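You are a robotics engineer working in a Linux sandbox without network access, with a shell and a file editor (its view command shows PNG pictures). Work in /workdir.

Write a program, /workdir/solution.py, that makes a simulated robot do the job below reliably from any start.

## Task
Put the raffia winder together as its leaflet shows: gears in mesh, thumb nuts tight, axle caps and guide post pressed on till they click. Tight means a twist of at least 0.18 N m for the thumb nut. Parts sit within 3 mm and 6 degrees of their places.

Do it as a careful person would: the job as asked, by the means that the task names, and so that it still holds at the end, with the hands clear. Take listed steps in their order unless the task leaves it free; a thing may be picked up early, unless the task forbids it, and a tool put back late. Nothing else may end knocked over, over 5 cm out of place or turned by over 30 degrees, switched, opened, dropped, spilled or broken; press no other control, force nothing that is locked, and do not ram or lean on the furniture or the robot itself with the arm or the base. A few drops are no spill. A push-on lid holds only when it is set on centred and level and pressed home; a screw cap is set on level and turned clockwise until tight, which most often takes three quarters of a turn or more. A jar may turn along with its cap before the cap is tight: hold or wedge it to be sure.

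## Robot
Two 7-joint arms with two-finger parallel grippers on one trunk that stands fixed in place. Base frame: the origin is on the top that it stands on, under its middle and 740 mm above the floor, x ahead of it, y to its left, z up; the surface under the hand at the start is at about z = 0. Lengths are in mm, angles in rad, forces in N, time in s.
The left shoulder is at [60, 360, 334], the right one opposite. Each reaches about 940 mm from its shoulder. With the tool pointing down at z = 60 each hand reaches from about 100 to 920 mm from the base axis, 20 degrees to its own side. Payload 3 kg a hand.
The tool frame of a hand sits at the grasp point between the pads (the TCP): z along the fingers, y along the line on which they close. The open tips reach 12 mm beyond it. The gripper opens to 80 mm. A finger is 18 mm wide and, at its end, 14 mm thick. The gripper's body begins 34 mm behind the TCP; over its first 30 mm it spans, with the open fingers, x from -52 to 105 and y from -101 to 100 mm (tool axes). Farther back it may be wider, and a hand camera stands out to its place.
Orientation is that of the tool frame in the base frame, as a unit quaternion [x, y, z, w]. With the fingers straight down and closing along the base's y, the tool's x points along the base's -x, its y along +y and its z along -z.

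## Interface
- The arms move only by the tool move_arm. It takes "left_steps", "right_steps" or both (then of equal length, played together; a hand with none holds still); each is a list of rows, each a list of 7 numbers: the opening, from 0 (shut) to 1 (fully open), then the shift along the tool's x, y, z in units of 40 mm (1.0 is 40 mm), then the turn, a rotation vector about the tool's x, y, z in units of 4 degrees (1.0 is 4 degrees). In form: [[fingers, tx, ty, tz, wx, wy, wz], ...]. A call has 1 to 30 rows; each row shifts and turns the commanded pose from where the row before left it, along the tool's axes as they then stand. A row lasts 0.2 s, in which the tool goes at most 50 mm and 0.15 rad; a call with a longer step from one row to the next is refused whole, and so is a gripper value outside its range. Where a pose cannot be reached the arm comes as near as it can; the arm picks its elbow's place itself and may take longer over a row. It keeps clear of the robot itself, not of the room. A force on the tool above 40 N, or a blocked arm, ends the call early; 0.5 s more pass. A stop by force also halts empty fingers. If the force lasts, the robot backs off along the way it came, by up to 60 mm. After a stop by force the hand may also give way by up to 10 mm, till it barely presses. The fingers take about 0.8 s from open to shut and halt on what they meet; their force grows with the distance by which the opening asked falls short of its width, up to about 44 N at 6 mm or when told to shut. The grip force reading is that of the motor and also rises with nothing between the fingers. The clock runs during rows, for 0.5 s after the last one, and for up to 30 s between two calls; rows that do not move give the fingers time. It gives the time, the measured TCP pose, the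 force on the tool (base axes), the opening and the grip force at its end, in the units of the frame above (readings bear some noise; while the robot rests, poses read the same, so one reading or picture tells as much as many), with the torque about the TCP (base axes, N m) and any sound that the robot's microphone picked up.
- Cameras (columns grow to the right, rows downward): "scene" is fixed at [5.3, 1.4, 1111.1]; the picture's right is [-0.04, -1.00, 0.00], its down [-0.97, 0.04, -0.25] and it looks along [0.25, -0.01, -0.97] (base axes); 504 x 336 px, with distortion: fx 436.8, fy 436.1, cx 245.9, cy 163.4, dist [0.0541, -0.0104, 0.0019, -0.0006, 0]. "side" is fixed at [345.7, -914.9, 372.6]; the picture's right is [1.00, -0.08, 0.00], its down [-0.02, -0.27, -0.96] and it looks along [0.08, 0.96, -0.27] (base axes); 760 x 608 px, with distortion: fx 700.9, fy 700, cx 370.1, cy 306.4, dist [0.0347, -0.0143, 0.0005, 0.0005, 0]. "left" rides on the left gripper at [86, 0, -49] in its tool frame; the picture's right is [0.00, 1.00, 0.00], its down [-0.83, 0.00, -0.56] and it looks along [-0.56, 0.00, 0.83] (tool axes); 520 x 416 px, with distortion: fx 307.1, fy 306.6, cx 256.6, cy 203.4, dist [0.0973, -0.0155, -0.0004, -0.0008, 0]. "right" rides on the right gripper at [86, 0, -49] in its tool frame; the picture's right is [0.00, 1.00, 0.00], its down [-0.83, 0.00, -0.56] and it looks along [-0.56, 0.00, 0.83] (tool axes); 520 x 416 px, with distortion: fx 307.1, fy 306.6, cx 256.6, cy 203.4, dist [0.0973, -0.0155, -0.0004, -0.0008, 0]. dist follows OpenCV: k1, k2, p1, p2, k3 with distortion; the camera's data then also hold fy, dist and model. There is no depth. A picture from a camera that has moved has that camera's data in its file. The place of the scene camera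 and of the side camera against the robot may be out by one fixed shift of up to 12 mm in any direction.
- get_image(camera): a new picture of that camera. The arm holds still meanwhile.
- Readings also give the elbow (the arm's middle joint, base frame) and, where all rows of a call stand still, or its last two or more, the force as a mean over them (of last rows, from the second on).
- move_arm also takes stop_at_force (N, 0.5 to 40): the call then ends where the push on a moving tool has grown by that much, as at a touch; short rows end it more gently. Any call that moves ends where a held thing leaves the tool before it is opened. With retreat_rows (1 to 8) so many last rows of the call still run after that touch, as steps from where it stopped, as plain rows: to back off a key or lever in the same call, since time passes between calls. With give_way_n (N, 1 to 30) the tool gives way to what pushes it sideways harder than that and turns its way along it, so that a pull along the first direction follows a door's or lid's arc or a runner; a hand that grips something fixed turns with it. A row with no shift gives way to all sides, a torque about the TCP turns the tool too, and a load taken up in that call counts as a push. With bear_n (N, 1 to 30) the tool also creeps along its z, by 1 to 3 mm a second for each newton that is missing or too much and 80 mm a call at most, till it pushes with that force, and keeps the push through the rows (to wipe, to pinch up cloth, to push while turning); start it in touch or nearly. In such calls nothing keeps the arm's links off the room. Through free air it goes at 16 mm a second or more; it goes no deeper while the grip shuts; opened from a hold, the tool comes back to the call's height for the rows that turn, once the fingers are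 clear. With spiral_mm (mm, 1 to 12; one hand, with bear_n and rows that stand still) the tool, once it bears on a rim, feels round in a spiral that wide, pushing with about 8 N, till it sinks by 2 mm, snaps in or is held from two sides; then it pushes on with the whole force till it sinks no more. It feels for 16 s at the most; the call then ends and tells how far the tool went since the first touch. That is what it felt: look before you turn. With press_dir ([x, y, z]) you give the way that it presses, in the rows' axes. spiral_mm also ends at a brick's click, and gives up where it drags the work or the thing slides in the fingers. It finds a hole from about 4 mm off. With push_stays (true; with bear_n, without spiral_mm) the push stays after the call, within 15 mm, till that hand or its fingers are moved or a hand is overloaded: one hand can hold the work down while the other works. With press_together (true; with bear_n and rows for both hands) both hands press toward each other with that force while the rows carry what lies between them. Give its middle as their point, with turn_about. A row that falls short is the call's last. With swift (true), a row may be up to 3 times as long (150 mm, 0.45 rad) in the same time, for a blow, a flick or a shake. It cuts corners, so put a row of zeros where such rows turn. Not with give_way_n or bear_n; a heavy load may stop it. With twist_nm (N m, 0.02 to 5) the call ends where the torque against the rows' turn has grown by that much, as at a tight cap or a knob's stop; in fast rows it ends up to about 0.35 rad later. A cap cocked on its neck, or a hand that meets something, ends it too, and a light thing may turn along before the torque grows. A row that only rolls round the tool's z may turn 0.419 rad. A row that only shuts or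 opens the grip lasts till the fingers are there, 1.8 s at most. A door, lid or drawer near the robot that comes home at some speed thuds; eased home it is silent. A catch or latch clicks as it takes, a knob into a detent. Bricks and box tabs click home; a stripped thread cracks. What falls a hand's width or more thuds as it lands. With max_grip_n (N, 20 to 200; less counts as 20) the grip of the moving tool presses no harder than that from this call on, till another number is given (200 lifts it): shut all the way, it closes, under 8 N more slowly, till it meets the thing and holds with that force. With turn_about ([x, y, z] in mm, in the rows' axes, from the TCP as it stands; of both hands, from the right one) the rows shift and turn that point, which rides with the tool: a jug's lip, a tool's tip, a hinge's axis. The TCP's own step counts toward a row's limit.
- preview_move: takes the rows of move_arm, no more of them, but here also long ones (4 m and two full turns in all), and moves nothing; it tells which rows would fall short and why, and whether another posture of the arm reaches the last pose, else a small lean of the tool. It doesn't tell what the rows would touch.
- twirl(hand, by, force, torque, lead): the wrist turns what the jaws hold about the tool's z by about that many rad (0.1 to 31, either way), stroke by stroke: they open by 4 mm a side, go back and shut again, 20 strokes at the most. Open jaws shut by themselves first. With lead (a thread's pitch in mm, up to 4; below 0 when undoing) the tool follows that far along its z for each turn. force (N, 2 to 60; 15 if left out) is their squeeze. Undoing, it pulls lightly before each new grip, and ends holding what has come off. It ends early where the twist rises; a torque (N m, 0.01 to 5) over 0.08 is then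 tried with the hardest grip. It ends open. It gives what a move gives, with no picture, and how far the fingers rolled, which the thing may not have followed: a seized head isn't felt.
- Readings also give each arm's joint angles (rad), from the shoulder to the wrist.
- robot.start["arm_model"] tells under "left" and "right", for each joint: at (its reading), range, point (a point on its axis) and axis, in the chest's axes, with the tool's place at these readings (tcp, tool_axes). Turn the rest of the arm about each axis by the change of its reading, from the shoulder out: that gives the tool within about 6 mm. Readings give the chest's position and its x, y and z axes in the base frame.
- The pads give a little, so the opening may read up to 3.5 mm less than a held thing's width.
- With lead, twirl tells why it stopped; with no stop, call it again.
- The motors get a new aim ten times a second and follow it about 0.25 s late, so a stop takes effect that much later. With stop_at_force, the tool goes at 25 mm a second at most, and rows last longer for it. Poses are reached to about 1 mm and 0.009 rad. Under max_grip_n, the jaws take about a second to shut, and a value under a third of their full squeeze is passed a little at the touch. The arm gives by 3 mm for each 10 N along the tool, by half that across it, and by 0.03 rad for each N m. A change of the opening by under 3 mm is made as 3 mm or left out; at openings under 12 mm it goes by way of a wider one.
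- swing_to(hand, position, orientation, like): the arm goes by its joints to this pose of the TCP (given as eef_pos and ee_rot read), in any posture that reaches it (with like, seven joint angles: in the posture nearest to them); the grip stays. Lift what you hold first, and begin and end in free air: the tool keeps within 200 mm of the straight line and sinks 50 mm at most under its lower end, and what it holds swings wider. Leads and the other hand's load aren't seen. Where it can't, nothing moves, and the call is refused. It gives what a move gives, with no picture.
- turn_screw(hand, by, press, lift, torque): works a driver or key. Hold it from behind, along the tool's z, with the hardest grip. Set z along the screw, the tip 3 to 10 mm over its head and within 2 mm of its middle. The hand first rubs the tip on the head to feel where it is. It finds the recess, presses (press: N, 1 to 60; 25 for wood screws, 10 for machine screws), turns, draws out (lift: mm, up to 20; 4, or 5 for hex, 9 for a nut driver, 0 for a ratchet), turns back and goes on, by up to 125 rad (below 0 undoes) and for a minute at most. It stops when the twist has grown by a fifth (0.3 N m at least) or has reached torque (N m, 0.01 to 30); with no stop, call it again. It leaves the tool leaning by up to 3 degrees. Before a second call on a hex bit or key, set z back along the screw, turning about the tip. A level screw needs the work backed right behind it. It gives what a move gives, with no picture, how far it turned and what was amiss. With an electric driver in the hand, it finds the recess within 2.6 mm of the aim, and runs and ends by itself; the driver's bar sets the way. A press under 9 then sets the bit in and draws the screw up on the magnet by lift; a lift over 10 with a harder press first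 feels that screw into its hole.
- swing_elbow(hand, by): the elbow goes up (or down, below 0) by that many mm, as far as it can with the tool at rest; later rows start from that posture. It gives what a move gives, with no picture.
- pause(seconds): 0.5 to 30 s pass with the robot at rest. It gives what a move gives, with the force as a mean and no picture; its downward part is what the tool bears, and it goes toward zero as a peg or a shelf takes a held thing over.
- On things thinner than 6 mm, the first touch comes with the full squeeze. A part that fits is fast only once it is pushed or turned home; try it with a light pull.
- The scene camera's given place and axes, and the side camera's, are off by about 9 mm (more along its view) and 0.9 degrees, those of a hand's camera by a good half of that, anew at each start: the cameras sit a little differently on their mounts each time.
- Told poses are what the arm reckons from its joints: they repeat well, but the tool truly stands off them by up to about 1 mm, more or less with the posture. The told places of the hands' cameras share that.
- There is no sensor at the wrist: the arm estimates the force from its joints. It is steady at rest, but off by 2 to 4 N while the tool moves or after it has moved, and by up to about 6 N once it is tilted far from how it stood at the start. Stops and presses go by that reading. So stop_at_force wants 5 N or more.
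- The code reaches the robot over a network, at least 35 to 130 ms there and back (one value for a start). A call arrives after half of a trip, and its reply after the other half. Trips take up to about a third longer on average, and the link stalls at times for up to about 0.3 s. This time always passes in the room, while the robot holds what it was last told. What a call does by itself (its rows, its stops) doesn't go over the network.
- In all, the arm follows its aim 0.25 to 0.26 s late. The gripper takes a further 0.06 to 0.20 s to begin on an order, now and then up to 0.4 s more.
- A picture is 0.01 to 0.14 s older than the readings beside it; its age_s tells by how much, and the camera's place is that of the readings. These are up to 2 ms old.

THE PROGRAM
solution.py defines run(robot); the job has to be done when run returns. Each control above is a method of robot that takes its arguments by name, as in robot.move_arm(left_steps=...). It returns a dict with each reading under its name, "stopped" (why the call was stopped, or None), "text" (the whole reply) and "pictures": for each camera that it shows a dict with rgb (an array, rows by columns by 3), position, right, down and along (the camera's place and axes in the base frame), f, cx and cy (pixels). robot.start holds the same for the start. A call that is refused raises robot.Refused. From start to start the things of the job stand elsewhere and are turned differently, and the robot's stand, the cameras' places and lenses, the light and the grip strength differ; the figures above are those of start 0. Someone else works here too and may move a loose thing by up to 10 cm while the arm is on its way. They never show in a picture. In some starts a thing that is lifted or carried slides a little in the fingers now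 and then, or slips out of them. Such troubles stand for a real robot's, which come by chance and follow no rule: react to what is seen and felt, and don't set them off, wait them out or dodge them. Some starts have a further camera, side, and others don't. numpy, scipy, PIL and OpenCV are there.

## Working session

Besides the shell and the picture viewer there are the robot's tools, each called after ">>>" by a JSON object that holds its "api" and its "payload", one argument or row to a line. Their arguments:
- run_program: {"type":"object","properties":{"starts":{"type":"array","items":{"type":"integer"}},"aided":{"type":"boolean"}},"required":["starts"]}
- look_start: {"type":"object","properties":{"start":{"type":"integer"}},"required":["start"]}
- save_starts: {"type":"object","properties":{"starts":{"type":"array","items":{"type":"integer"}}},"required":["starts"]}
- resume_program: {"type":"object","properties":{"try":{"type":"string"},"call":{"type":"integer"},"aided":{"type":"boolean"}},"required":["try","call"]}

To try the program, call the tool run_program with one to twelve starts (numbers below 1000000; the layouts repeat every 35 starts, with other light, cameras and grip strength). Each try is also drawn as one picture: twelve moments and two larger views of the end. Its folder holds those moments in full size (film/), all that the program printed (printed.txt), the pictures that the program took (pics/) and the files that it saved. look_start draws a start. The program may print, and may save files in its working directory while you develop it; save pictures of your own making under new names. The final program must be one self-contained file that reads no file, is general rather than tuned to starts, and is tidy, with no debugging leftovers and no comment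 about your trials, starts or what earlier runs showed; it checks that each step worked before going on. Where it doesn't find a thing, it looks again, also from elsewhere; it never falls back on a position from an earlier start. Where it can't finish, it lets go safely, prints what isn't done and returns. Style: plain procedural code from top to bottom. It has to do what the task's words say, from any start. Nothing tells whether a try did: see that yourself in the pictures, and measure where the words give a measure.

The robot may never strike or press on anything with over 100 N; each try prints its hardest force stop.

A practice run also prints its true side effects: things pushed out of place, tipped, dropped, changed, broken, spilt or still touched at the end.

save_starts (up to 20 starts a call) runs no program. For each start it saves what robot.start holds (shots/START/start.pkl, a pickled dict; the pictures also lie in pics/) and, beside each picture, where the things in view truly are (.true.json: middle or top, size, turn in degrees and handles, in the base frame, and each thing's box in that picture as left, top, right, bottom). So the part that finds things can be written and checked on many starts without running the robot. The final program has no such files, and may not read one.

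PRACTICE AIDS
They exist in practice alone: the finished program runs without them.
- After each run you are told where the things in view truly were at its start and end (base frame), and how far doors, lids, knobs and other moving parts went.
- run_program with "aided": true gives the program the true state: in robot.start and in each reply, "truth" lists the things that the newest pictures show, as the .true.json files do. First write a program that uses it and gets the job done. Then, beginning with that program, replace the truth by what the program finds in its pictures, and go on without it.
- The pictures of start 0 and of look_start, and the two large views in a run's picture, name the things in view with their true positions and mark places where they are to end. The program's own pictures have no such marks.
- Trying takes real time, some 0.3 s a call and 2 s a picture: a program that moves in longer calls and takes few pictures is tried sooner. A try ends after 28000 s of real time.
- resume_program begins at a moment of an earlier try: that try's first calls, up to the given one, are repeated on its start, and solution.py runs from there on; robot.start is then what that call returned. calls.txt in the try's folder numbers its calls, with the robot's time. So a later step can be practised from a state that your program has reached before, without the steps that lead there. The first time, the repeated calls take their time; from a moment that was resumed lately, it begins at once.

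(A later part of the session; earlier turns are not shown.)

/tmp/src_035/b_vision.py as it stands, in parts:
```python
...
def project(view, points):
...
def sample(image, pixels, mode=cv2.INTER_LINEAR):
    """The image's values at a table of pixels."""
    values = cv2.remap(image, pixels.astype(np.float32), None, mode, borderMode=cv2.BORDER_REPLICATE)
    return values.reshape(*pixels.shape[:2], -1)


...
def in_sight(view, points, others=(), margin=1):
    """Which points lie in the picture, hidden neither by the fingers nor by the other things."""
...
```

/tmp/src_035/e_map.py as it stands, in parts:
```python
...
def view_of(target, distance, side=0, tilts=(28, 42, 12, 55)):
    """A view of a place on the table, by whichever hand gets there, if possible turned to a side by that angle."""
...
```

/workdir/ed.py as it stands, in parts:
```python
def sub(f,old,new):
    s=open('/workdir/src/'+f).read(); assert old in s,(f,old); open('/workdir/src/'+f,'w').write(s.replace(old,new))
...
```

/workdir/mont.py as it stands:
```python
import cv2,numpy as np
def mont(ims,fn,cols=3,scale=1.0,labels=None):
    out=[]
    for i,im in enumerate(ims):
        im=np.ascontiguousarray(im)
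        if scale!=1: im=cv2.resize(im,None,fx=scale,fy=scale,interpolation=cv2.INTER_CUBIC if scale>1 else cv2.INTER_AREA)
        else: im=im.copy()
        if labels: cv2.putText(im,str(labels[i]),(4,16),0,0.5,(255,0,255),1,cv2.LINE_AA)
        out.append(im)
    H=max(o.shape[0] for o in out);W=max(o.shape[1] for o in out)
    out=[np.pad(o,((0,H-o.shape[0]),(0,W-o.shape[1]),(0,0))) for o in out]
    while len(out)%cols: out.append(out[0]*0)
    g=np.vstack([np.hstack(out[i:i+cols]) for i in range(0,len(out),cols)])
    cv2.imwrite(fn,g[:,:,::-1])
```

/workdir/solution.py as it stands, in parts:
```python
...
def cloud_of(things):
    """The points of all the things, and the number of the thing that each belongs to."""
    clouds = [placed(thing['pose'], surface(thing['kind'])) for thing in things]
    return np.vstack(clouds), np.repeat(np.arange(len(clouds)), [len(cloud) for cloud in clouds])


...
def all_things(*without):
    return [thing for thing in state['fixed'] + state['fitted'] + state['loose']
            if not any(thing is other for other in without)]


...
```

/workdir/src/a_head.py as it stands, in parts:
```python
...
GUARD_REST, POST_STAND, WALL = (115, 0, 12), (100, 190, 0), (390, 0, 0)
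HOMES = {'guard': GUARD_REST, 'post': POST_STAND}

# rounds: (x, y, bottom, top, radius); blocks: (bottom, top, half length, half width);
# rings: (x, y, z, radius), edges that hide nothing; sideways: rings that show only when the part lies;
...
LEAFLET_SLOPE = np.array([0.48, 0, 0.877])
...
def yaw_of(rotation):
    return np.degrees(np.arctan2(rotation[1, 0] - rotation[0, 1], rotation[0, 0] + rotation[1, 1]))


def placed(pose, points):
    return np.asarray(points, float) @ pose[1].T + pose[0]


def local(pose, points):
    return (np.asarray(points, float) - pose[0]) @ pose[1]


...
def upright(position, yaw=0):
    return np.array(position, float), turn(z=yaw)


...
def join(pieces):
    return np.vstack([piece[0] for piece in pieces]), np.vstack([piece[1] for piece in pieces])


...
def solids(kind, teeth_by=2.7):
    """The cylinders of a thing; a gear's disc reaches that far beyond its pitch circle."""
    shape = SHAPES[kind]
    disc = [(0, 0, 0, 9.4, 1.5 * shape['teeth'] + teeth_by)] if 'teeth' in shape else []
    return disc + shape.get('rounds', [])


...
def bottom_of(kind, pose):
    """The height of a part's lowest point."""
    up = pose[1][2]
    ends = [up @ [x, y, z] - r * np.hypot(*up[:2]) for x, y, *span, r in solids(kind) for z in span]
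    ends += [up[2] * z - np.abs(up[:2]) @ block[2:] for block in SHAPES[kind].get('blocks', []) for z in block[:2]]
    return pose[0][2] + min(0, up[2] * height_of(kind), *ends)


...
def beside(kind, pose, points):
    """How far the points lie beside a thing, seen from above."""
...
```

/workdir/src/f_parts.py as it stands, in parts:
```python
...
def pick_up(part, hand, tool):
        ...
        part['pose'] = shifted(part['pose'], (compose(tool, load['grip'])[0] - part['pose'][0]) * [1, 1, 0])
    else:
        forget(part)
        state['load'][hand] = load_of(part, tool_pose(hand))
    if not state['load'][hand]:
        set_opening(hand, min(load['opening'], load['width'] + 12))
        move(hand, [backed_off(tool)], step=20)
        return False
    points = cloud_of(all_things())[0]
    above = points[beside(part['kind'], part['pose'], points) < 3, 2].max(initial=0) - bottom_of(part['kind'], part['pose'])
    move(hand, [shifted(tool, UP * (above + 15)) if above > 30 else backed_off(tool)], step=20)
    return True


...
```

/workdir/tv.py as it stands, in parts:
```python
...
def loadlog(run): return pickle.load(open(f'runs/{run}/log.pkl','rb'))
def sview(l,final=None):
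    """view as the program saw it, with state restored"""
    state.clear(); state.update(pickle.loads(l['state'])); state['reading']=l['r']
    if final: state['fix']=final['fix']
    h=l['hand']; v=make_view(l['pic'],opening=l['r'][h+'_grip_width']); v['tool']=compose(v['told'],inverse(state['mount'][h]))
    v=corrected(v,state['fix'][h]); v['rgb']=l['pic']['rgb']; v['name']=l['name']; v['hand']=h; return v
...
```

```bash
cd /workdir; for s in 68 36 38 41 44; do echo "== $s"; grep -n -i -B3 -A3 "above 40\|over 40\|force on the tool\|blocked" runs/036_start$s/dev.txt | cut -c1-260 | head -30; done; grep -c . runs/036_start*/dev.txt
```

```text
== 68
43-[131] ===== 4 middle gear t 242.4
44-[137] pick middle gear [ 206.7 -267.4    0.1] r175 y-2 t35 ro0 score 0.99 True w 18.7 err [ 0.7  0.6 -0.5] tilt 0 yawerr -0.3
45-[140] grip 0.73 moved [ 0.5 -0.1  0.3] [-0.3 -0.1  0.4] err [ 0.4  0.6 -0.1] tilt 0 yawerr 0.1
46:[141]   move_ r [ 261.  -178.8   26.2] F [0.9 0.4 0.6] Mz -0.01 w 18.7 | row 8 (right hand): the force on the tool changed by as much as was asked; the comma | 
47-[143] set down True [ 260.9 -178.9   71.3] r270 y5 t35 ro-0
48-[147] ELBOW left [ 0.3  0.2  1.   2.  -0.2  1.   0.6] [142.8, 263.9, 634.9]
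49-[149]   swing l [ 259.4 -181.1   82.3] F [-1.1  3.1 -1.7] Mz 0.05 w 33.0 |  | left hand out of reach, approached as far as the arm can: row 1
--
66-[186] pick pillar [239.2  99.2  -0.4] r494 y-39 t12 ro0 score 0.82 True w 17.0 err [ 0.2  0.2 -0.4] tilt 0
67-[189] grip 0.77 moved [-0.1 -0.  -0.7] [-0. -0. -0.] err [ 0.4  0.5 -0.7] tilt 0
68-[189] over r577 y4 t12 ro-0 seat [384.9 117.4  18.1] shift [0.2 0.1 0.1]
69:[193]   move_ r [385.  118.9  78.2] F [ 0.8 -0.1  1.8] Mz -0.17 w 17.0 | row 5 (right hand): the force on the tool changed by as much as was asked; the comma | 
70-[194]   move_ r [385.9 118.3  44. ] F [-0.4 -0.4  1. ] Mz 0.07 w 16.8 | row 2 (right hand): it sank and bears again, or is held from two sides; the commande | the right tool went since the first touch: [0.7, -0.7, -34.1]
71-[194] lowered True 17.9 off [0.8 0.6]
72-[197] on pin [0.5 0.5 0.2] yaw 30.1 match 0.61 err [0.4 0.9 0.2] tilt 0
--
84-[218] pick guard [500.2  65.1  12.4] r578 y48 t0 ro0 score 1 True w 43.7 err [ 0.2  0.1 -0.1] tilt 0 yawerr 0.1
85-[221] grip 0.53 moved [ 0.1 -0.1 -0.2] [ 0.  -0.  -0.2] err [ 0.2 -0.2  0.3] tilt 0 yawerr -0.6
86-[221] over r463 y45 t0 ro0 seat [384.9  12.3  46. ] shift [-0.  0.  0.]
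87:[224]   move_ r [385.8 -30.3  60.8] F [0.1 0.9 2.6] Mz -0.04 w 43.7 | row 4 (right hand): the force on the tool changed by as much as was asked; the comma | 
88-[225]   move_ r [385.6 -29.6  56.4] F [-1.1 -1.8  0.9] Mz 0.19 w 43.7 | row 2 (right hand): it sank and bears again, or is held from two sides; the commande | the right tool went since the first touch: [-0.4, 0.7, -4.2]
89-[225] lowered True 46.0 off [ 0.4 -0.1]
90-[228] on pin [ 0.3 -0.2  1.9] yaw 0.5 match 0.93 err [ 0.3 -0.8  1.4] tilt 0 yawerr 0.5
--
103-[260] ===== 10 nut t 549.9
104-[266] pick nut [ 220.9 -379.6   -0.4] r164 y-8 t35 ro0 score 0.86 True w 25.0 err [ 0.9 -0.6 -0.6] tilt 0
105-[269] grip 0.36 moved [0.5 0.  0.3] [0. 0. 0.] err [ 0.6  0.5 -1.3] tilt 0
106:[270]   move_ r [ 322.9 -239.3   17. ] F [-0.3  2.2  1.3] Mz 0.32 w 25.0 | row 8 (right hand): the force on the tool changed by as much as was asked; the comma | 
107-[272] set down True [ 321.8 -238.6   61.8] r289 y-10 t35 ro-0
108-[278] pick nut [ 320.4 -240.1   -0.1] r287 y-10 t12 ro0 score 1 True w 25.2 err [ 0.4 -0.1 -0.3] tilt 0
== 36
40-[130] ===== 3 small gear t 238.7
41-[136] pick small gear [ 135.4 -228.1   -0. ] r153 y-15 t45 ro0 score 0.77 True w 18.6 err [ 1.4  0.9 -0.2] tilt 0 yawerr -0.2
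42-[139] grip 0.69 moved [ 1.5 -0.   0.5] [-0.1  0.   0.1] err [1.8 1.4 0. ] tilt 0 yawerr 0.1
43:[140]   move_ r [161.8   3.8  29.8] F [-2.3  2.9  0.6] Mz 0.22 w 18.6 | row 9 (right hand): the force on the tool changed by as much as was asked; the comma | 
44-[142] set down True [162.2   3.3  74.8] r377 y-23 t45 ro-0
45-[148] pick small gear [158.5   0.1   0.3] r373 y75 t0 ro0 score 1 True w 19.2 err [0.5 1.1 0.1] tilt 0 yawerr -0.2
46-[151] grip 0.46 moved [-0.4 -0.  -0.1] [-0.   0.1 -0.3] err [0.8 1.5 0.1] tilt 0 yawerr 0.3
--
53-[163] pick middle gear [ 221.3 -237.2   -0.2] r202 y-7 t25 ro0 score 0.93 True w 19.6 err [ 1.3  0.8 -0.8] tilt 0 yawerr -0.4
54-[166]   swing r [240.1 -18.1  56.7] F [-0.3  3.3 -0.9] Mz 0.18 w 19.6 |  | right hand out of reach, approached as far as the arm can: row 1
55-[167] grip 0.71 moved [1.1 0.  0.3] [ 0. -0. -0.] err [ 2.   0.7 -0.1] tilt 1 yawerr 0.3
56:[168]   move_ r [240.2 -18.4  26.4] F [-0.8  1.6  0.4] Mz 0.21 w 19.6 | row 9 (right hand): the force on the tool changed by as much as was asked; the comma | 
57-[170] set down True [240.1 -17.9  71.3] r387 y-4 t24 ro-0
58-[178] pick middle gear [238.4 -21.2   0.2] l421 y50 t0 ro0 score 1 True w 18.6 err [ 0.4  0.8 -0.4] tilt 0 yawerr 0.3
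59-[180]   move_ l [ 295.3 -114.5  209.9] F [ 0.1 -0.7  0. ] Mz -0.01 w 0.0 | row 12 (left hand): the held thing left the tool; the commanded pose is now the meas | heard: thud
--
72-[215] pick large gear [ 475.9 -460.2    0.1] r429 y14 t12 ro0 score 0.84 True w 19.8 err [ 0.9 -0.2 -0. ] tilt 0 yawerr -0.5
73-[218] grip 0.62 moved [ 0.7 -0.1 -0.1] [ 0.   0.  -0.2] err [0.9 0.4 1. ] tilt 0 yawerr -0.0
74-[218] over r307 y13 t12 ro-0 seat [ 336.3 -229.9   28.2] shift [ 0.6 -0.3  0.2]
75:[221]   move_ r [ 337.6 -228.6   55.6] F [-2.7 -0.5  1.9] Mz 0.25 w 19.8 | row 20 (right hand): the force on the tool changed by as much as was asked; the comm | 
76-[221] lowered True 28.4 off [-0.1  0. ]
77-[224] on pin [0.3 0.4 0.6] yaw 91.8 match 0.63 err [1.6 0.5 0.7] tilt 0 yawerr -0.2
78-[224] on pin [0.  0.3 5.8] yaw 95.8 match 0.28 err [1.4 0.4 5.9] tilt 0 yawerr 3.8
--
89-[245] pick pillar [528.6 101.2   0.4] r658 y45 t25 ro0 score 0.72 True w 17.0 err [1.6 0.2 0.3] tilt 0
90-[248] grip 0.73 moved [ 0.8 -0.   0.1] [-0. -0. -0.] err [1.3 0.5 0.2] tilt 0
91-[248] over r286 y46 t25 ro0 seat [ 336.6 -292.2   18.1] shift [0.9 0.4 0.1]
92:[251]   move_ r [ 337.6 -289.5   79.9] F [-1.7 -0.4  4. ] Mz 0.16 w 17.0 | row 4 (right hand): the force on the tool changed by as much as was asked; the comma | 
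93-[252]   move_ r [ 337.7 -290.5   46.1] F [-0.5  1.3  0.9] Mz 0.24 w 17.0 | row 2 (right hand): it sank and bears again, or is held from two sides; the commande | the right tool went since the first touch: [0.1, -0.8, -34.0]
94-[252] lowered True 18.5 off [-0.4 -1. ]
== 38
16-[87] pick bush [ 233.4 -201.    -0.1] l587 y58 t12 ro0 score 0.86 True w 17.8 err [ 0.4  0.  -0.5] tilt 0
17-[90] grip 0.61 moved [0. 0. 0.] [-0.  -0.1  0. ] err [-0.6 -1.7 -0.3] tilt 0
18-[90] over l715 y-72 t12 ro-0 seat [ 385.  -277.1   18.3] shift [-0.2 -1.1  0.3]
19:[94]   move_ l [ 383.7 -277.9   57.9] F [0.4 0.2 2.7] Mz -0.09 w 17.8 | row 5 (left hand): the force on the tool changed by as much as was asked; the comman | 
20-[95]   move_ l [ 383.7 -276.8   32.8] F [ 0.4 -2.4  2.1] Mz 0.01 w 17.5 | row 2 (left hand): it sank and bears again, or is held from two sides; the commanded | the left tool went since the first touch: [-0.4, 0.6, -0.4]
21-[95] lowered True 18.0 off [-0.2  1.1]
22-[98] on pin [-0.3  0.5 -0.5] yaw -119.6 match 0.8 err [-0.4 -0.6 -0.6] tilt 0
--
28-[110] set down True [ 260.4 -100.3   70. ] l502 y40 t0 ro-0
29-[119] pick bush [ 214.1 -291.     0.1] r170 y21 t35 ro0 score 0.89 True w 17.2 err [ 0.1  0.  -0.2] tilt 0
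30-[122] grip 0.8 moved [ 0.2 -0.   0.3] [ 0.  0. -0.] err [-0.  -0.4 -0.6] tilt 0
31:[123]   move_ r [ 322.5 -501.8   17.2] F [-1.5 -1.8 -0.5] Mz 0.18 w 17.2 | row 8 (right hand): the force on the tool changed by as much as was asked; the comma | 
32-[125] set down True [ 322.3 -501.5   61.8] r298 y-2 t35 ro-0
33-[131] pick bush [ 320.  -500.6    0. ] r296 y-17 t12 ro0 score 1 True w 16.8 err [-0.   0.4 -0.3] tilt 0
34-[134] grip 0.62 moved [-0.3 -0.  -0.2] [ 0. -0. -0.] err [ 0.2  0.  -0.2] tilt 0
--
48-[158] ===== 4 middle gear t 316.5
49-[164] pick middle gear [ 282.6 -399.     0. ] r228 y-5 t25 ro0 score 0.91 True w 19.5 err [ 0.6  0.  -0.6] tilt 0 yawerr -0.4
50-[167] grip 0.72 moved [ 0.3  0.1 -0. ] [-0. -0.  0.] err [ 0.4 -0.1 -0.2] tilt 0 yawerr -0.2
51:[168]   move_ r [ 342.2 -501.1   25.7] F [-1.3 -1.1  0.2] Mz -0.04 w 19.5 | row 8 (right hand): the force on the tool changed by as much as was asked; the comma | 
52-[170] set down True [ 341.  -501.5   70.6] r315 y-16 t25 ro-0
53-[176] pick middle gear [ 339.7 -499.    -0.1] r313 y-34 t0 ro0 score 1 True w 18.5 err [-0.3  0.  -0.7] tilt 0 yawerr -0.2
54-[179] grip 0.48 moved [-0.4 -0.  -0.2] [-0.  -0.  -1.3] err [-0.3  0.1  0.3] tilt 0 yawerr -0.3
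--
69-[207] pick pillar [ 445.1 -220.2   -0.2] r413 y-34 t0 ro0 score 0.81 True w 16.8 err [ 0.1 -0.2 -0.2] tilt 0
70-[210] grip 0.78 moved [ 0.2 -0.1 -0.5] [-0.  -0.1  0. ] err [ 0.9 -0.4 -0.5] tilt 0
71-[210] over r373 y31 t0 ro-0 seat [ 385.4 -183.    17.8] shift [ 0.5 -0.1 -0.2]
72:[213]   move_ r [ 387.5 -179.7   75.7] F [-1.9 -1.7 -0.4] Mz 0.06 w 16.8 | row 4 (right hand): the force on the tool changed by as much as was asked; the comma | 
73:[214]   move_ r [ 387.8 -178.6   41.8] F [-0.5 -1.7  0.1] Mz 0.13 w 16.0 | row 2 (right hand): the force on the tool passed its limit at 40 N (the readings are | the right tool went since the first touch: [0.5, 1.0, -0.1]
74-[214] lowered True 18.3 off [0.3 0.9]
== 41
57-[169] pick pillar [306.5 -80.7  -0.5] r374 y-19 t12 ro0 score 0.82 True w 16.6 err [ 0.5  0.3 -0.6] tilt 0
58-[172] grip 0.83 moved [ 0.3 -0.  -0.5] [ 0. -0. -0.] err [-0.3  0.4  0.1] tilt 0
59-[172] over r579 y4 t12 ro0 seat [384.6 117.5  18.2] shift [0.3 0.3 0.2]
60:[175]   move_ r [385.6 119.4  78.1] F [ 0.2 -1.3  0.5] Mz 0.17 w 16.6 | row 5 (right hand): the force on the tool changed by as much as was asked; the comma | 
61-[176]   move_ r [385.7 118.9  44. ] F [ 0.4 -2.1  0.1] Mz 0.11 w 16.6 | row 2 (right hand): it sank and bears again, or is held from two sides; the commande | the right tool went since the first touch: [0.1, -0.5, -34.0]
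62-[176] lowered True 17.7 off [0.3 0. ]
63-[179] on pin [-0.1  0.1 -0.4] yaw 29.9 match 0.66 err [-0.5  0.6 -0.3] tilt 0
--
66-[179] ===== 7 pillar t 341.6
67-[188] pick pillar [233.3 433.4   0.1] l190 y-23 t35 ro0 score 0.84 True w 17.2 err [-0.7 -0.6  0.1] tilt 0
68-[191] grip 0.65 moved [-0.3 -0.1 -0.1] [-0.  0.  0.] err [-0.   1.7 -0.5] tilt 0
69:[192]   move_ l [259.1 137.7  27.1] F [ 0.6 -0.7  0.1] Mz -0.06 w 17.2 | row 8 (left hand): the force on the tool passed its limit at 40 N (the readings are  | 
70-[194] set down True [259.7 137.5  71.9] l299 y-42 t35 ro0
71-[200] pick pillar [259.3 140.5  -0. ] l297 y-12 t12 ro0 score 1 True w 16.5 err [ 0.3  0.5 -0.1] tilt 0
72-[203]   swing l [386.  -93.2 103.1] F [-1.3 -0.3  0.2] Mz -0.08 w 16.5 |  | left hand out of reach, approached as far as the arm can: row 1
73-[204] grip 0.8 moved [-0.6 -0.  -0.1] [-0. -0.  0.] err [ 0.1  0.6 -0.8] tilt 0
74-[204] over l558 y-21 t12 ro-0 seat [385.  -92.   18.1] shift [0.5 0.8 0.1]
75:[207]   move_ l [385.4 -92.4  77.4] F [-0.8 -1.   0.7] Mz -0.01 w 16.4 | row 5 (left hand): the force on the tool changed by as much as was asked; the comman | 
76-[208]   move_ l [385.3 -93.2  43.6] F [0.1 0.5 0.7] Mz -0.03 w 16.2 | row 2 (left hand): it sank and bears again, or is held from two sides; the commanded | the left tool went since the first touch: [-0.3, -0.8, -33.9]
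77-[208] lowered True 17.7 off [ 0.1 -0.6]
78-[211] on pin [ 0.4 -0.4 -0.2] yaw -104.8 match 0.77 err [ 0.4  0.6 -0.1] tilt 0
--
83-[228] pick guard [485.3  67.4  12.3] r573 y48 t0 ro-4 score 1 True w 43.3 err [-0.7  0.4 -0.2] tilt 0 yawerr 0.5
84-[231] grip 0.55 moved [ 1.4 -0.1 -0. ] [ 0.  -0.2 -0. ] err [-0.7 -1.4  0.6] tilt 0 yawerr -0.1
85-[231] over r463 y44 t0 ro-4 seat [384.4  12.2  46. ] shift [-0.  0.  0.]
86:[234]   move_ r [384.7 -28.6  63.8] F [ 0.  -3.2  0.8] Mz 0.28 w 43.3 | row 5 (right hand): the force on the tool changed by as much as was asked; the comma | 
87-[235]   move_ r [384.8 -30.1  57.8] F [ 0.8 -2.3 -0.4] Mz 0.18 w 43.3 | row 2 (right hand): it sank and bears again, or is held from two sides; the commande | the right tool went since the first touch: [0.1, -1.8, -5.4]
88-[235] lowered True 46.5 off [ 1.2 -2.1]
89-[238] on pin [ 0.7 -1.   1.3] yaw 0.0 match 0.93 err [-0.9  0.2  0.8] tilt 0 yawerr 0.0
--
== 44
29-[100] ===== 3 small gear t 175.1
30-[109] pick small gear [ 165.2 -228.8   -0.1] r170 y-6 t35 ro0 score 0.77 True w 18.5 err [ 0.2  0.2 -0.2] tilt 0 yawerr -0.3
31-[112] grip 0.65 moved [ 0.6  0.  -0.2] [ 0.4 -0.  -0.5] err [ 0.4  1.  -0.1] tilt 0 yawerr -0.3
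32:[113]   move_ r [ 181.9 -118.2   30. ] F [-3.1  0.4  2.9] Mz 0.31 w 18.5 | row 9 (right hand): the force on the tool changed by as much as was asked; the comma | 
33-[115] set down True [ 181.3 -118.8   74.9] r270 y-8 t35 ro-0
34-[121] ELBOW right [ 0.3 -0.2  0.9  3.   0.3  0.5 -0.2] [39.9, -297.0, 654.0]
35-[121] pick small gear [ 180.3 -120.7    0.2] r269 y-3 t12 ro0 score 1 True w 19.2 err [0.3 0.3 0. ] tilt 0 yawerr -0.3
--
71-[201] pick pillar [205.8 180.2   0. ] r557 y76 t0 ro0 score 0.73 True w 17.1 err [-0.2  0.2 -0. ] tilt 0
72-[204] grip 0.69 moved [-0.1 -0.1 -0.6] [ 0.  -0.1  0. ] err [-0.5 -0.2 -0.4] tilt 0
73-[204] over r364 y48 t-0 ro0 seat [ 385.  -193.    17.9] shift [-0.  -0.2 -0.1]
74:[207]   move_ r [ 384.8 -197.2   76.2] F [-1.8 -0.5  0.1] Mz 0.14 w 17.1 | row 4 (right hand): the force on the tool changed by as much as was asked; the comma | 
75-[208]   move_ r [ 383.9 -197.4   42.1] F [-1.3  0.   1.5] Mz 0.13 w 17.1 | row 2 (right hand): it sank and bears again, or is held from two sides; the commande | the right tool went since the first touch: [-0.4, -0.5, 0.0]
76-[208] lowered True 18.2 off [ 0.2 -0.2]
77-[211] on pin [ 0.4 -0.1 -0.4] yaw -75.0 match 0.78 err [ 0.3  0.8 -0.5] tilt 0
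--
89-[233] pick nut [ 527.1 -401.4   -0.2] r470 y-10 t0 ro0 score 0.83 True w 25.2 err [-0.9  0.6 -0.4] tilt 0
90-[236] grip 0.56 moved [-0.9 -0.1 -0. ] [-0.  -0.1  0. ] err [ 0.4  0.1 -0.5] tilt 0
91-[236] over r366 y17 t-0 ro-0 seat [ 384.9 -193.3   58.1] shift [-0.1 -0.4  0.1]
92:[239]   move_ r [ 384.3 -193.9   73. ] F [-0.1 -0.4  1.9] Mz 0.14 w 25.2 | row 4 (right hand): the force on the tool changed by as much as was asked; the comma | 
93-[239] lowered True 57.8 off [0.3 0.1]
94-[251]   move_ r [ 383.9 -193.6   68.3] F [-1.6 -1.3 -1.6] Mz 0.04 w 24.8 | row 2 (right hand): the torque grew by the amount asked; the commanded pose is now t | 
95-[255]   move_ r [ 384.8 -192.9   68.5] F [-1.9 -0.5  0.9] Mz -0.11 w 24.5 | row 7 (right hand): the torque grew by the amount asked; the commanded pose is now t | 
--
118-[314] pick reel [527.4 377.8   0.4] l467 y-2 t12 ro0 score 0.72 True w 26.9 err [ 0.4 -0.2 -0.4] tilt 0
119-[317] grip 0.52 moved [ 0.3 -0.  -0.3] [0. 0. 0.] err [-0.1 -0.7  1.4] tilt 0
120-[317] over l514 y5 t12 ro-0 seat [385.1 -37.8  54. ] shift [ 0.2 -0.9  0.5]
121:[320]   move_ l [386.2 -38.9 125.6] F [-0.7  1.6  0.7] Mz 0.17 w 26.9 | row 24 (left hand): the force on the tool changed by as much as was asked; the comma | 
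122:[322]   move_ l [386.5 -38.7 125.8] F [ 0.5  0.4 -0.2] Mz 0.18 w 26.9 | row 5 (left hand): the force on the tool changed by as much as was asked; the comman | 
123:[324]   move_ l [386.6 -38.2 125.7] F [-0.5  1.  -1.2] Mz 0.14 w 26.9 | row 4 (left hand): the force on the tool changed by as much as was asked; the comman | 
runs/036_start36/dev.txt:231
runs/036_start37/dev.txt:197
runs/036_start38/dev.txt:198
runs/036_start40/dev.txt:184
runs/036_start41/dev.txt:197
runs/036_start42/dev.txt:226
runs/036_start43/dev.txt:206
runs/036_start44/dev.txt:185
runs/036_start45/dev.txt:201
runs/036_start47/dev.txt:203
runs/036_start55/dev.txt:189
runs/036_start68/dev.txt:202
```

View /workdir/runs/036_start36/film.png

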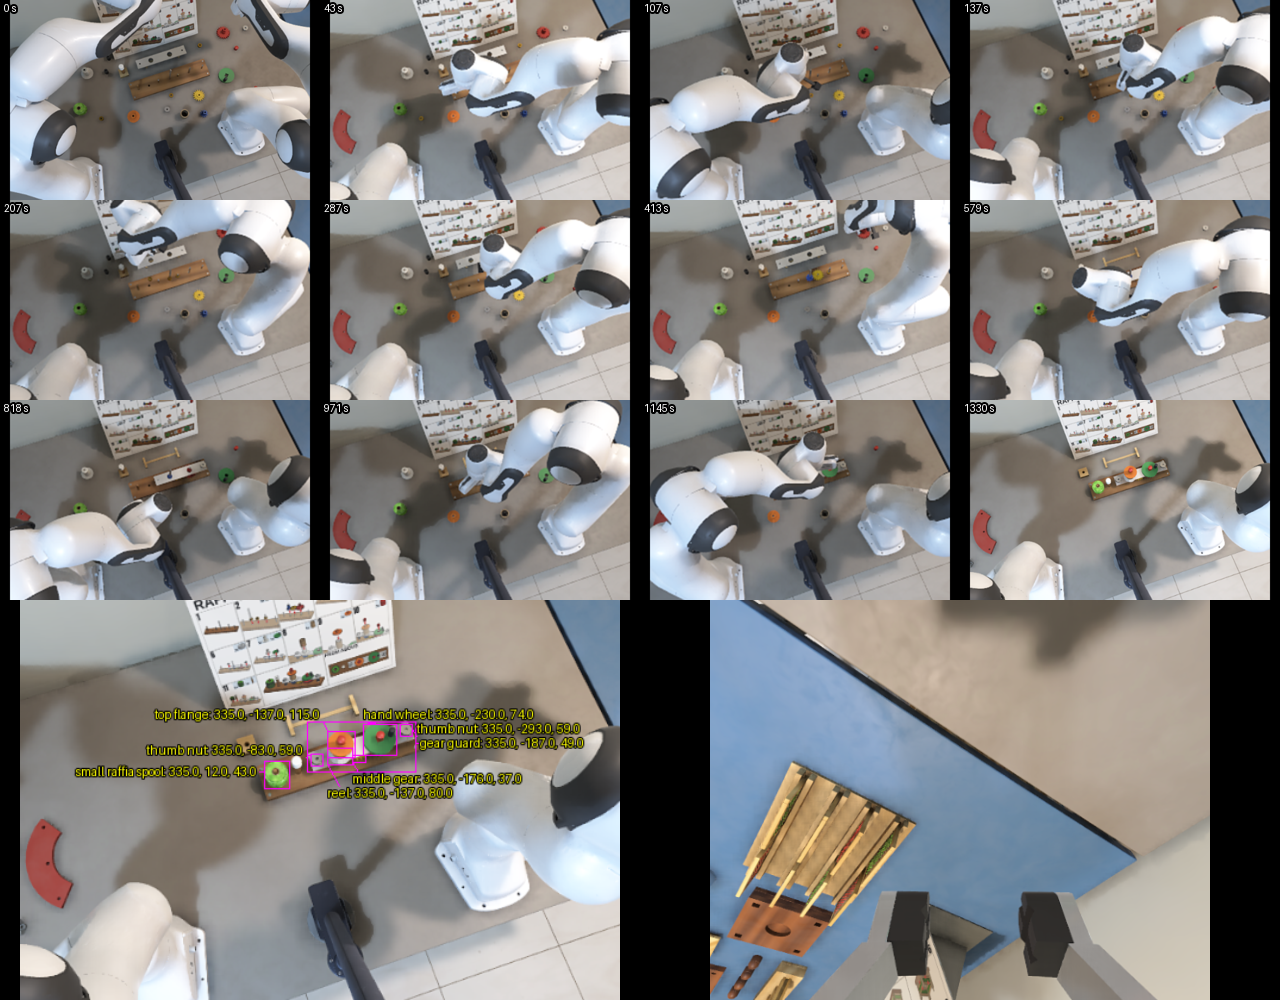

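```bash
cd /workdir; grep -B2 "passed its limit" runs/036_start*/dev.txt | cut -c10-200; echo; for s in 45 42 55 68 36 37 38 40 41 43 44 47; do echo -n "$s: "; grep -o "heard: [a-z ,]*" runs/036_start$s/dev.txt | sort | uniq -c | tr '\n' ' '; echo -n " torque:"; grep -c "torque grew" runs/036_start$s/dev.txt; done; grep -h "leant\|lean" runs/036_start*/dev.txt | cut -c1-250 | head
```

```text
start36/dev.txt-[455]   move_ l [ 334.8 -136.9  125.9] F [ 0.4 -2.3  0.7] Mz 0.11 w 26.4 | row 4 (left hand): the force on the tool changed by as much as was asked; the comman | 
start36/dev.txt-[457]   move_ l [ 335.2 -136.7  125. ] F [ 0.3 -1.4 -0.7] Mz -0.02 w 26.2 | row 5 (left hand): the force on the tool changed by as much as was asked; the comman | 
start36/dev.txt:[459]   move_ l [ 335.2 -136.1  112. ] F [ 1.1 -1.4 -0.4] Mz -0.02 w 26.4 | row 7 (left hand): the force on the tool passed its limit at 40 N (the readings are  | 

start38/dev.txt-[210] over r373 y31 t0 ro-0 seat [ 385.4 -183.    17.8] shift [ 0.5 -0.1 -0.2]
start38/dev.txt-[213]   move_ r [ 387.5 -179.7   75.7] F [-1.9 -1.7 -0.4] Mz 0.06 w 16.8 | row 4 (right hand): the force on the tool changed by as much as was asked; the comma | 
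start38/dev.txt:[214]   move_ r [ 387.8 -178.6   41.8] F [-0.5 -1.7  0.1] Mz 0.13 w 16.0 | row 2 (right hand): the force on the tool passed its limit at 40 N (the readings are | the right too

start41/dev.txt-[188] pick pillar [233.3 433.4   0.1] l190 y-23 t35 ro0 score 0.84 True w 17.2 err [-0.7 -0.6  0.1] tilt 0
start41/dev.txt-[191] grip 0.65 moved [-0.3 -0.1 -0.1] [-0.  0.  0.] err [-0.   1.7 -0.5] tilt 0
start41/dev.txt:[192]   move_ l [259.1 137.7  27.1] F [ 0.6 -0.7  0.1] Mz -0.06 w 17.2 | row 8 (left hand): the force on the tool passed its limit at 40 N (the readings are  | 

start44/dev.txt-[324]   move_ l [386.6 -38.2 125.7] F [-0.5  1.  -1.2] Mz 0.14 w 26.9 | row 4 (left hand): the force on the tool changed by as much as was asked; the comman | 
start44/dev.txt-[326]   move_ l [387.  -37.9 124.4] F [0.1 0.8 0.1] Mz 0.09 w 26.9 | row 5 (left hand): the force on the tool changed by as much as was asked; the comman | 
start44/dev.txt:[328]   move_ l [386.9 -37.5 111.4] F [-0.6  1.4 -1.8] Mz 0.22 w 26.9 | row 6 (left hand): the force on the tool passed its limit at 40 N (the readings are  | 

start68/dev.txt-[449] over r464 y30 t0 ro-0 seat [385.2 -29.7  75.2] shift [0.2 0.  0.2]
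start68/dev.txt-[454] lowered True 74.6 off [-0.3  1.3]
start68/dev.txt:[455]   move_ r [385.6 -28.3  82.7] F [1.5 0.4 2. ] Mz 0.15 w 17.0 | row 10 (right hand): the force on the tool passed its limit at 40 N (the readings ar | heard: snap

start68/dev.txt-[485] over l379 y-15 t0 ro-0 seat [384.4 163.    3.9] shift [-0.2 -0.3 -0.1]
start68/dev.txt-[488] lowered True 2.6 off [0.6 0.3]
start68/dev.txt:[489]   move_ l [385.2 162.8  89.8] F [-3.1  3.4 -0.1] Mz 0.01 w 20.6 | row 6 (left hand): the force on the tool passed its limit at 40 N (the readings are  | heard: snap

45:       3 heard: snap  torque:6
42:       3 heard: snap  torque:4
55:       3 heard: snap  torque:4
68:       3 heard: snap  torque:4
36:       3 heard: snap       1 heard: thud  torque:4
37:       3 heard: snap  torque:4
38:       3 heard: snap  torque:4
40:       3 heard: snap  torque:4
41:       3 heard: snap  torque:4
43:       3 heard: snap  torque:5
44:       3 heard: snap  torque:4
47:       3 heard: snap  torque:5
```

```bash
cd /workdir; export OMP_NUM_THREADS=1 OPENBLAS_NUM_THREADS=1 PYTHONPATH=.:$PYTHONPATH; awk 'length>120{print FILENAME":"FNR": "$0}' src/*.py; python - <<'EOF'
import ast,os,re,collections
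src=''.join(open('src/'+f).read() for f in sorted(os.listdir('src')) if f.endswith('.py'))
t=ast.parse(src)
loads=collections.Counter(n.id for n in ast.walk(t) if isinstance(n,ast.Name) and isinstance(n.ctx,ast.Load))
for n in t.body:
    if isinstance(n,(ast.FunctionDef,ast.ClassDef)) and not loads[n.name]: print('unused def',n.name)
    if isinstance(n,ast.Assign):
        for m in ast.walk(n):
            if isinstance(m,ast.Name) and isinstance(m.ctx,ast.Store) and not loads[m.id]: print('unused global',m.id)
for f in ast.walk(t):
    if isinstance(f,ast.FunctionDef):
        l={n.id for n in ast.walk(f) if isinstance(n,ast.Name) and isinstance(n.ctx,ast.Load)}
        s={n.id for n in ast.walk(f) if isinstance(n,ast.Name) and isinstance(n.ctx,ast.Store)}|{a.arg for a in f.args.args}
        if s-l-{'_'}: print(f.name,s-l-{'_'})
print(re.findall(r'\n\n\n\n+.*',src))
print([n.name for n in t.body if isinstance(n,ast.FunctionDef) and not ast.get_docstring(n)])
EOF
sed -n 305,320p src/a_head.py
```

```text
src/a_head.py:231:     return max([solid[3] for solid in solids(kind)] + [mark[2] for mark in shape.get('rings', []) + shape.get('sideways', [])]
src/b_vision.py:193:     """Roughly how far a hand's camera is shifted on its mount, by the edges, dark pads and light backs of the fingers."""
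src/e_map.py:116:     places = placed(kit, [[170, 340, 0], [-150, 370, 0], [-130, 130, 0], [-130, -130, 0], [-150, -370, 0], [170, -340, 0]])
src/f_parts.py:183:     above = points[beside(part['kind'], part['pose'], points) < 3, 2].max(initial=0) - bottom_of(part['kind'], part['pose'])
src/f_parts.py:253:                 cost += cost_after(dict(part, pose=seat if part['kind'] == 'post' else upright(spots[i], yaw_of(seat[1]))))
unused def run
['\n\n\n\n# ------------------------------------------------------------------------------- room for the arm']
['unit', 'wrap', 'turn_vector', 'yaw_of', 'placed', 'local', 'compose', 'inverse', 'upright', 'shifted', 'line', 'rectangle', 'join', 'tooth_outline', 'radius_of', 'height_of', 'middle_of', 'project', 'in_frame', 'woodiness', 'softened', 'colour_match', 'yaw_trials', 'without_rivals', 'other_hand', 'from_polar', 'hand_boxes', 'lowest_corner', 'tool_pose', 'grip_width', 'all_things', 'set_opening', 'missing', 'forget', 'set_kit', 'standing', 'hold_at', 'backed_off', 'underside', 'yaw_on_base', 'job_of', 'begin', 'run']

def outline(kind, eye, lying=False):
    """Points and directions of the edges that a thing shows to the eye, in its own frame."""
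    if kind == 'leaflet':
        rows = [line(s * LEAFLET_SLOPE + [0, -200, 3], s * LEAFLET_SLOPE + [0, 200, 3], 30) for s in (0, 98, 186, 303)]
        columns = [line([0, y, 3], 270 * LEAFLET_SLOPE + [0, y, 3], 20) for y in (-207.5, -40, 119, 207.5)]
        return join(rows + columns)
    shape = SHAPES[kind]
    pieces = [ring(*mark, 16) for mark in shape.get('rings', []) + shape.get('sideways', []) * lying]
    for x, y, bottom, top, radius in shape.get('rounds', []):
        if kind != 'base':
            pieces += [ring(x, y, bottom, radius), ring(x, y, top, radius)]
        toward = eye[:2] - [x, y]
        spread = np.arccos(min(radius / max(np.linalg.norm(toward), 1e-9), 1))
        for angle in np.arctan2(toward[1], toward[0]) + np.array([-spread, spread]):
            foot = [x + radius * np.cos(angle), y + radius * np.sin(angle)]
```

```bash
cd /workdir; export OMP_NUM_THREADS=1 OPENBLAS_NUM_THREADS=1 PYTHONPATH=.:$PYTHONPATH; cat > /tmp/e2.py <<'EOF'
from ed import *
sub('a_head.py', """    return max([solid[3] for solid in solids(kind)] + [mark[2] for mark in shape.get('rings', []) + shape.get('sideways', [])]
               + [block[1] for block in shape.get('blocks', [])])""",
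"""    return max([solid[3] for solid in solids(kind)] + [block[1] for block in shape.get('blocks', [])]
               + [mark[2] for mark in shape.get('rings', []) + shape.get('sideways', [])])""")
sub('b_vision.py', """Roughly how far a hand's camera is shifted on its mount, by the edges, dark pads and light backs of the fingers.""",
"""Roughly how far a hand's camera is shifted on its mount, by the fingers' edges, dark pads and light backs.""")
sub('e_map.py', """    places = placed(kit, [[170, 340, 0], [-150, 370, 0], [-130, 130, 0], [-130, -130, 0], [-150, -370, 0], [170, -340, 0]])
    views = [view for view in (view_of(place, 390) for place in places) if view]
""", """    views = [view for view in (view_of(place, 390) for place in placed(kit, ROUND_THE_BASE)) if view]
""")
sub('a_head.py', """HOMES = {'guard': GUARD_REST, 'post': POST_STAND}
""", """HOMES = {'guard': GUARD_REST, 'post': POST_STAND}
ROUND_THE_BASE = [(170, 340, 0), (-150, 370, 0), (-130, 130, 0), (-130, -130, 0), (-150, -370, 0), (170, -340, 0)]
""")
sub('f_parts.py', """    points = cloud_of(all_things())[0]
    above = points[beside(part['kind'], part['pose'], points) < 3, 2].max(initial=0) - bottom_of(part['kind'], part['pose'])
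""", """    points, lying = cloud_of(all_things())[0], (part['kind'], part['pose'])
    above = points[beside(*lying, points) < 3, 2].max(initial=0) - bottom_of(*lying)
""".replace('lying','where'))
sub('f_parts.py', """                cost += cost_after(dict(part, pose=seat if part['kind'] == 'post' else upright(spots[i], yaw_of(seat[1]))))
""", """                pose = seat if part['kind'] == 'post' else upright(spots[i], yaw_of(seat[1]))
                cost += cost_after(dict(part, pose=pose))
""")
s=open('src/c_detect.py').read().rstrip('\n')+'\n'; open('src/c_detect.py','w').write(s)
EOF
python /tmp/e2.py; python mk.py final; python - <<'EOF'
import re
s=open('solution.py').read()
print(re.findall(r'\n\n\n\n+.*',s), re.findall(r'[^\n]\n\n# ---.*',s), max(map(len,s.split('\n'))))
EOF
cat lf.py | head -30; ls v | tail -5; ls runs/036_start44/pics | head -12
```

```text
[] ['n\n\n# ---------------------------------------------------------------------------------------- the kit', ')\n\n# -------------------------------------------------------------------------------------- the robot'] 120
from vis1 import *; from mont import *
C=pickle.load(open('cams.pkl','rb'))
f='runs/008_start28';L=pickle.load(open(f+'/log.pkl','rb'))
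ims=[]
for l in L:
    if l['name']=='leaflet':
        c=C[f][int(l['hand']=='right')];v=corrected(logview(l),c[:6]);K=np.array([385+c[6],65+c[7],0])
        s,u=np.meshgrid(np.arange(320,-20,-1.),np.arange(220,-220,-1.),indexing='ij')
        a=np.radians(28.7);P=np.stack([171.9+s*np.sin(a),29.8+u,5.5+s*np.cos(a)],-1)+K
        im=sample(v['rgb'],project(v,P));ims.append(im)
        g=im.astype(float).mean(2);from scipy.signal import find_peaks
        for name,prof,ax in (('rows',np.median(g[:,30:-30],1),s[:,0]),('cols',np.median(g[80:220],0),u[0]),('cols low',np.median(g[230:300],0),u[0])):
            print(name,ax[find_peaks(-prof,prominence=12)[0]])
# mast triangulation by overlay
f='runs/008_start18';L=pickle.load(open(f+'/log.pkl','rb'))
M=[corrected(logview(l),C[f][int(l['hand']=='right')][:6]) for l in L if l['name']=='mast']
def tri(a,b):
    A=np.zeros((3,3));B=np.zeros(3)
    for v,(x,y) in zip(M,(a,b)):
        u=np.array([519-x/1.6,415-y/1.6]);f_,fy,cx,cy,*d=v['lens']
        n=cv2.undistortPoints(u.reshape(1,1,2),np.array([[f_,0,cx],[0,fy,cy],[0,0,1]]),np.array(d)).ravel();r=unit(np.r_[n,1]@v['M']);Q=np.eye(3)-np.outer(r,r);A+=Q;B+=Q@v['o']
    return np.linalg.solve(A,B)
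o=np.array([832,666])
print('plate front corners',tri((345,930-666),np.array((1283,990))-o),tri((388,985-666),np.array((1323,932))-o),'ring top',tri((596,840-666),np.array((1066,846))-o),'pole foot',tri((482,905-666),np.array((1185,908))-o))
for v,pp in zip(M,(((482,905),(567,670)),((1185-832,908),(1095-832,670)))):
    for x,y in pp:
        u=np.array([519-x/1.6,415-(y-666)/1.6]);f_,fy,cx,cy,*d=v['lens']
        n=cv2.undistortPoints(u.reshape(1,1,2),np.array([[f_,0,cx],[0,fy,cy],[0,0,1]]),np.array(d)).ravel();r=np.r_[n,1]@v['M'];print('pole',v['o']-r*v['o'][1]/r[1])
L=pickle.load(open('runs/007_start0/log.pkl','rb'));print([(i,l['name']) for i,l in enumerate(L)])
mont(ims,'v/a.png',2)
s1.txt
s2.txt
scenes0.png
scenes1.png
scenes2.png
000_left.json
000_left.png
000_right.json
000_right.png
000_scene.json
000_scene.png
000_side.json
000_side.png
006_left.json
006_left.png
010_left.json
010_left.png
```

```bash
cd /workdir; export OMP_NUM_THREADS=1 OPENBLAS_NUM_THREADS=1 PYTHONPATH=.:$PYTHONPATH; cat tv.py | head -40; python - <<'EOF'
import pickle
d=pickle.load(open('leaflets.pkl','rb')); print(type(d), len(d), getattr(d[0] if isinstance(d,list) else list(d.values())[0],'shape',None))
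EOF
```

```text
import os,pickle,json,time,sys
exec(''.join(open('src/'+f).read() for f in sorted(os.listdir('src')) if f.endswith('.py')))
from mont import mont
np.set_printoptions(suppress=True,precision=2,linewidth=200)
def truth(s):
    return json.load(open(f'shots/{s%35}/pics/000_scene.true.json'))['things']
def truekit(s):
    g=[x for x in truth(s) if x['name']=='gear guard'][0];R=turn(z=g['yaw']+90)
    return np.array([*g['centre'][:2],0])-R@[115,0,0],R
def toolpose(r,h): return np.array(r[h+'_eef_pos'],float),Rotation.from_quat(r[h+'_ee_rot']).as_matrix()
def lview(l):
    h=l['hand']
    v=make_view(l['pic']) if h=='scene' else make_view(l['pic'],toolpose(l['r'],h),l['r'][h+'_grip_width'])
    v['rgb']=l['pic']['rgb'];v['name']=l['name'];v['hand']=h;return v
def draw(v,X,scale=1,col=(0,255,0),im=None):
    if im is None: im=cv2.resize(v['rgb'],None,fx=scale,fy=scale,interpolation=cv2.INTER_CUBIC)
    for u in project(v,X): cv2.circle(im,(int(round((u[0]+.5)*scale-.5)),int(round((u[1]+.5)*scale-.5))),int(scale>1.4),col,-1)
    return im
def drawthing(v,kind,pose,scale=1,im=None,col=(0,255,0)):
    return draw(v,placed(pose,edges_in(v,kind,pose)[0]),scale,col,im)
NAME={'brass bush':'bush','hand wheel':'wheel','card core':'core','top flange':'flange','small raffia spool':'spool','thumb nut':'nut','gear guard':'guard'}
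def trueparts(T):
    out=[]
    for x in T:
        k=NAME.get(x['name'],x['name'])
        if k in SHAPES: out.append(dict(kind=k,pose=upright([*x['centre'][:2],x['foot_top_z'][0]],x['yaw']+(11.25 if k=='middle gear' else 90 if k=='guard' else 0)),tilt=x['tilt']))
    return out
def loadlog(run): return pickle.load(open(f'runs/{run}/log.pkl','rb'))
def sview(l,final=None):
    """view as the program saw it, with state restored"""
    state.clear(); state.update(pickle.loads(l['state'])); state['reading']=l['r']
    if final: state['fix']=final['fix']
    h=l['hand']; v=make_view(l['pic'],opening=l['r'][h+'_grip_width']); v['tool']=compose(v['told'],inverse(state['mount'][h]))
    v=corrected(v,state['fix'][h]); v['rgb']=l['pic']['rgb']; v['name']=l['name']; v['hand']=h; return v
def nview(run,l):
    """view with state restored and the camera calibrated anew"""
    F=pickle.load(open('fix24.pkl','rb'));s=int(run.split('start')[1])
    if not run.startswith('024'): return sview(l)
    v=sview(l,dict(fix={h:F[s,h][0] for h in HANDS}));state['kit']={h:F[s,h][1] for h in HANDS};return v
def crop(v,im,centre,scale,half=110):
<class 'dict'> 35 None
```

```bash
cd /workdir; export OMP_NUM_THREADS=1 OPENBLAS_NUM_THREADS=1 PYTHONPATH=.:$PYTHONPATH; cat > /tmp/lf.py <<'EOF'
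from tv import *
ims=[]
for s in (45,42,68,37):
    L=loadlog(f'036_start{s}'); fin=pickle.loads(L[-1]['state'])
    pose=[f['pose'] for f in fin['fixed'] if f['kind']=='leaflet'][0]
    a,u=np.meshgrid(np.arange(310,-5,-0.6),np.arange(212,-212,-0.6),indexing='ij')
    P=placed(pose,a[...,None]*LEAFLET_SLOPE+u[...,None]*[0,1,0]+[0,0,3])
    best=np.zeros(a.shape);out=np.zeros(a.shape+(3,),np.uint8)
    for l in L:
        v=sview(l,fin); px=project(v,P); ok=in_sight(v,P[::8,::8].reshape(-1,3)).reshape(P[::8,::8].shape[:2]) & (local(v['camera'],P[::8,::8])[...,2]>20)
        ok=cv2.erode(cv2.resize(ok.astype(np.uint8),a.shape[::-1]),np.ones((17,17)))>0
        dx=np.gradient(px,axis=0);dy=np.gradient(px,axis=1);q=np.minimum(np.linalg.norm(dx,axis=-1),np.linalg.norm(dy,axis=-1))*ok*(v['opening']>70)
        m=q>best; out[m]=sample(v['rgb'],px)[m]; best=np.maximum(best,q)
    ims.append(out)
mont(ims,'v/a.png',2)
EOF
python /tmp/lf.py
```

```text
(no output)
```

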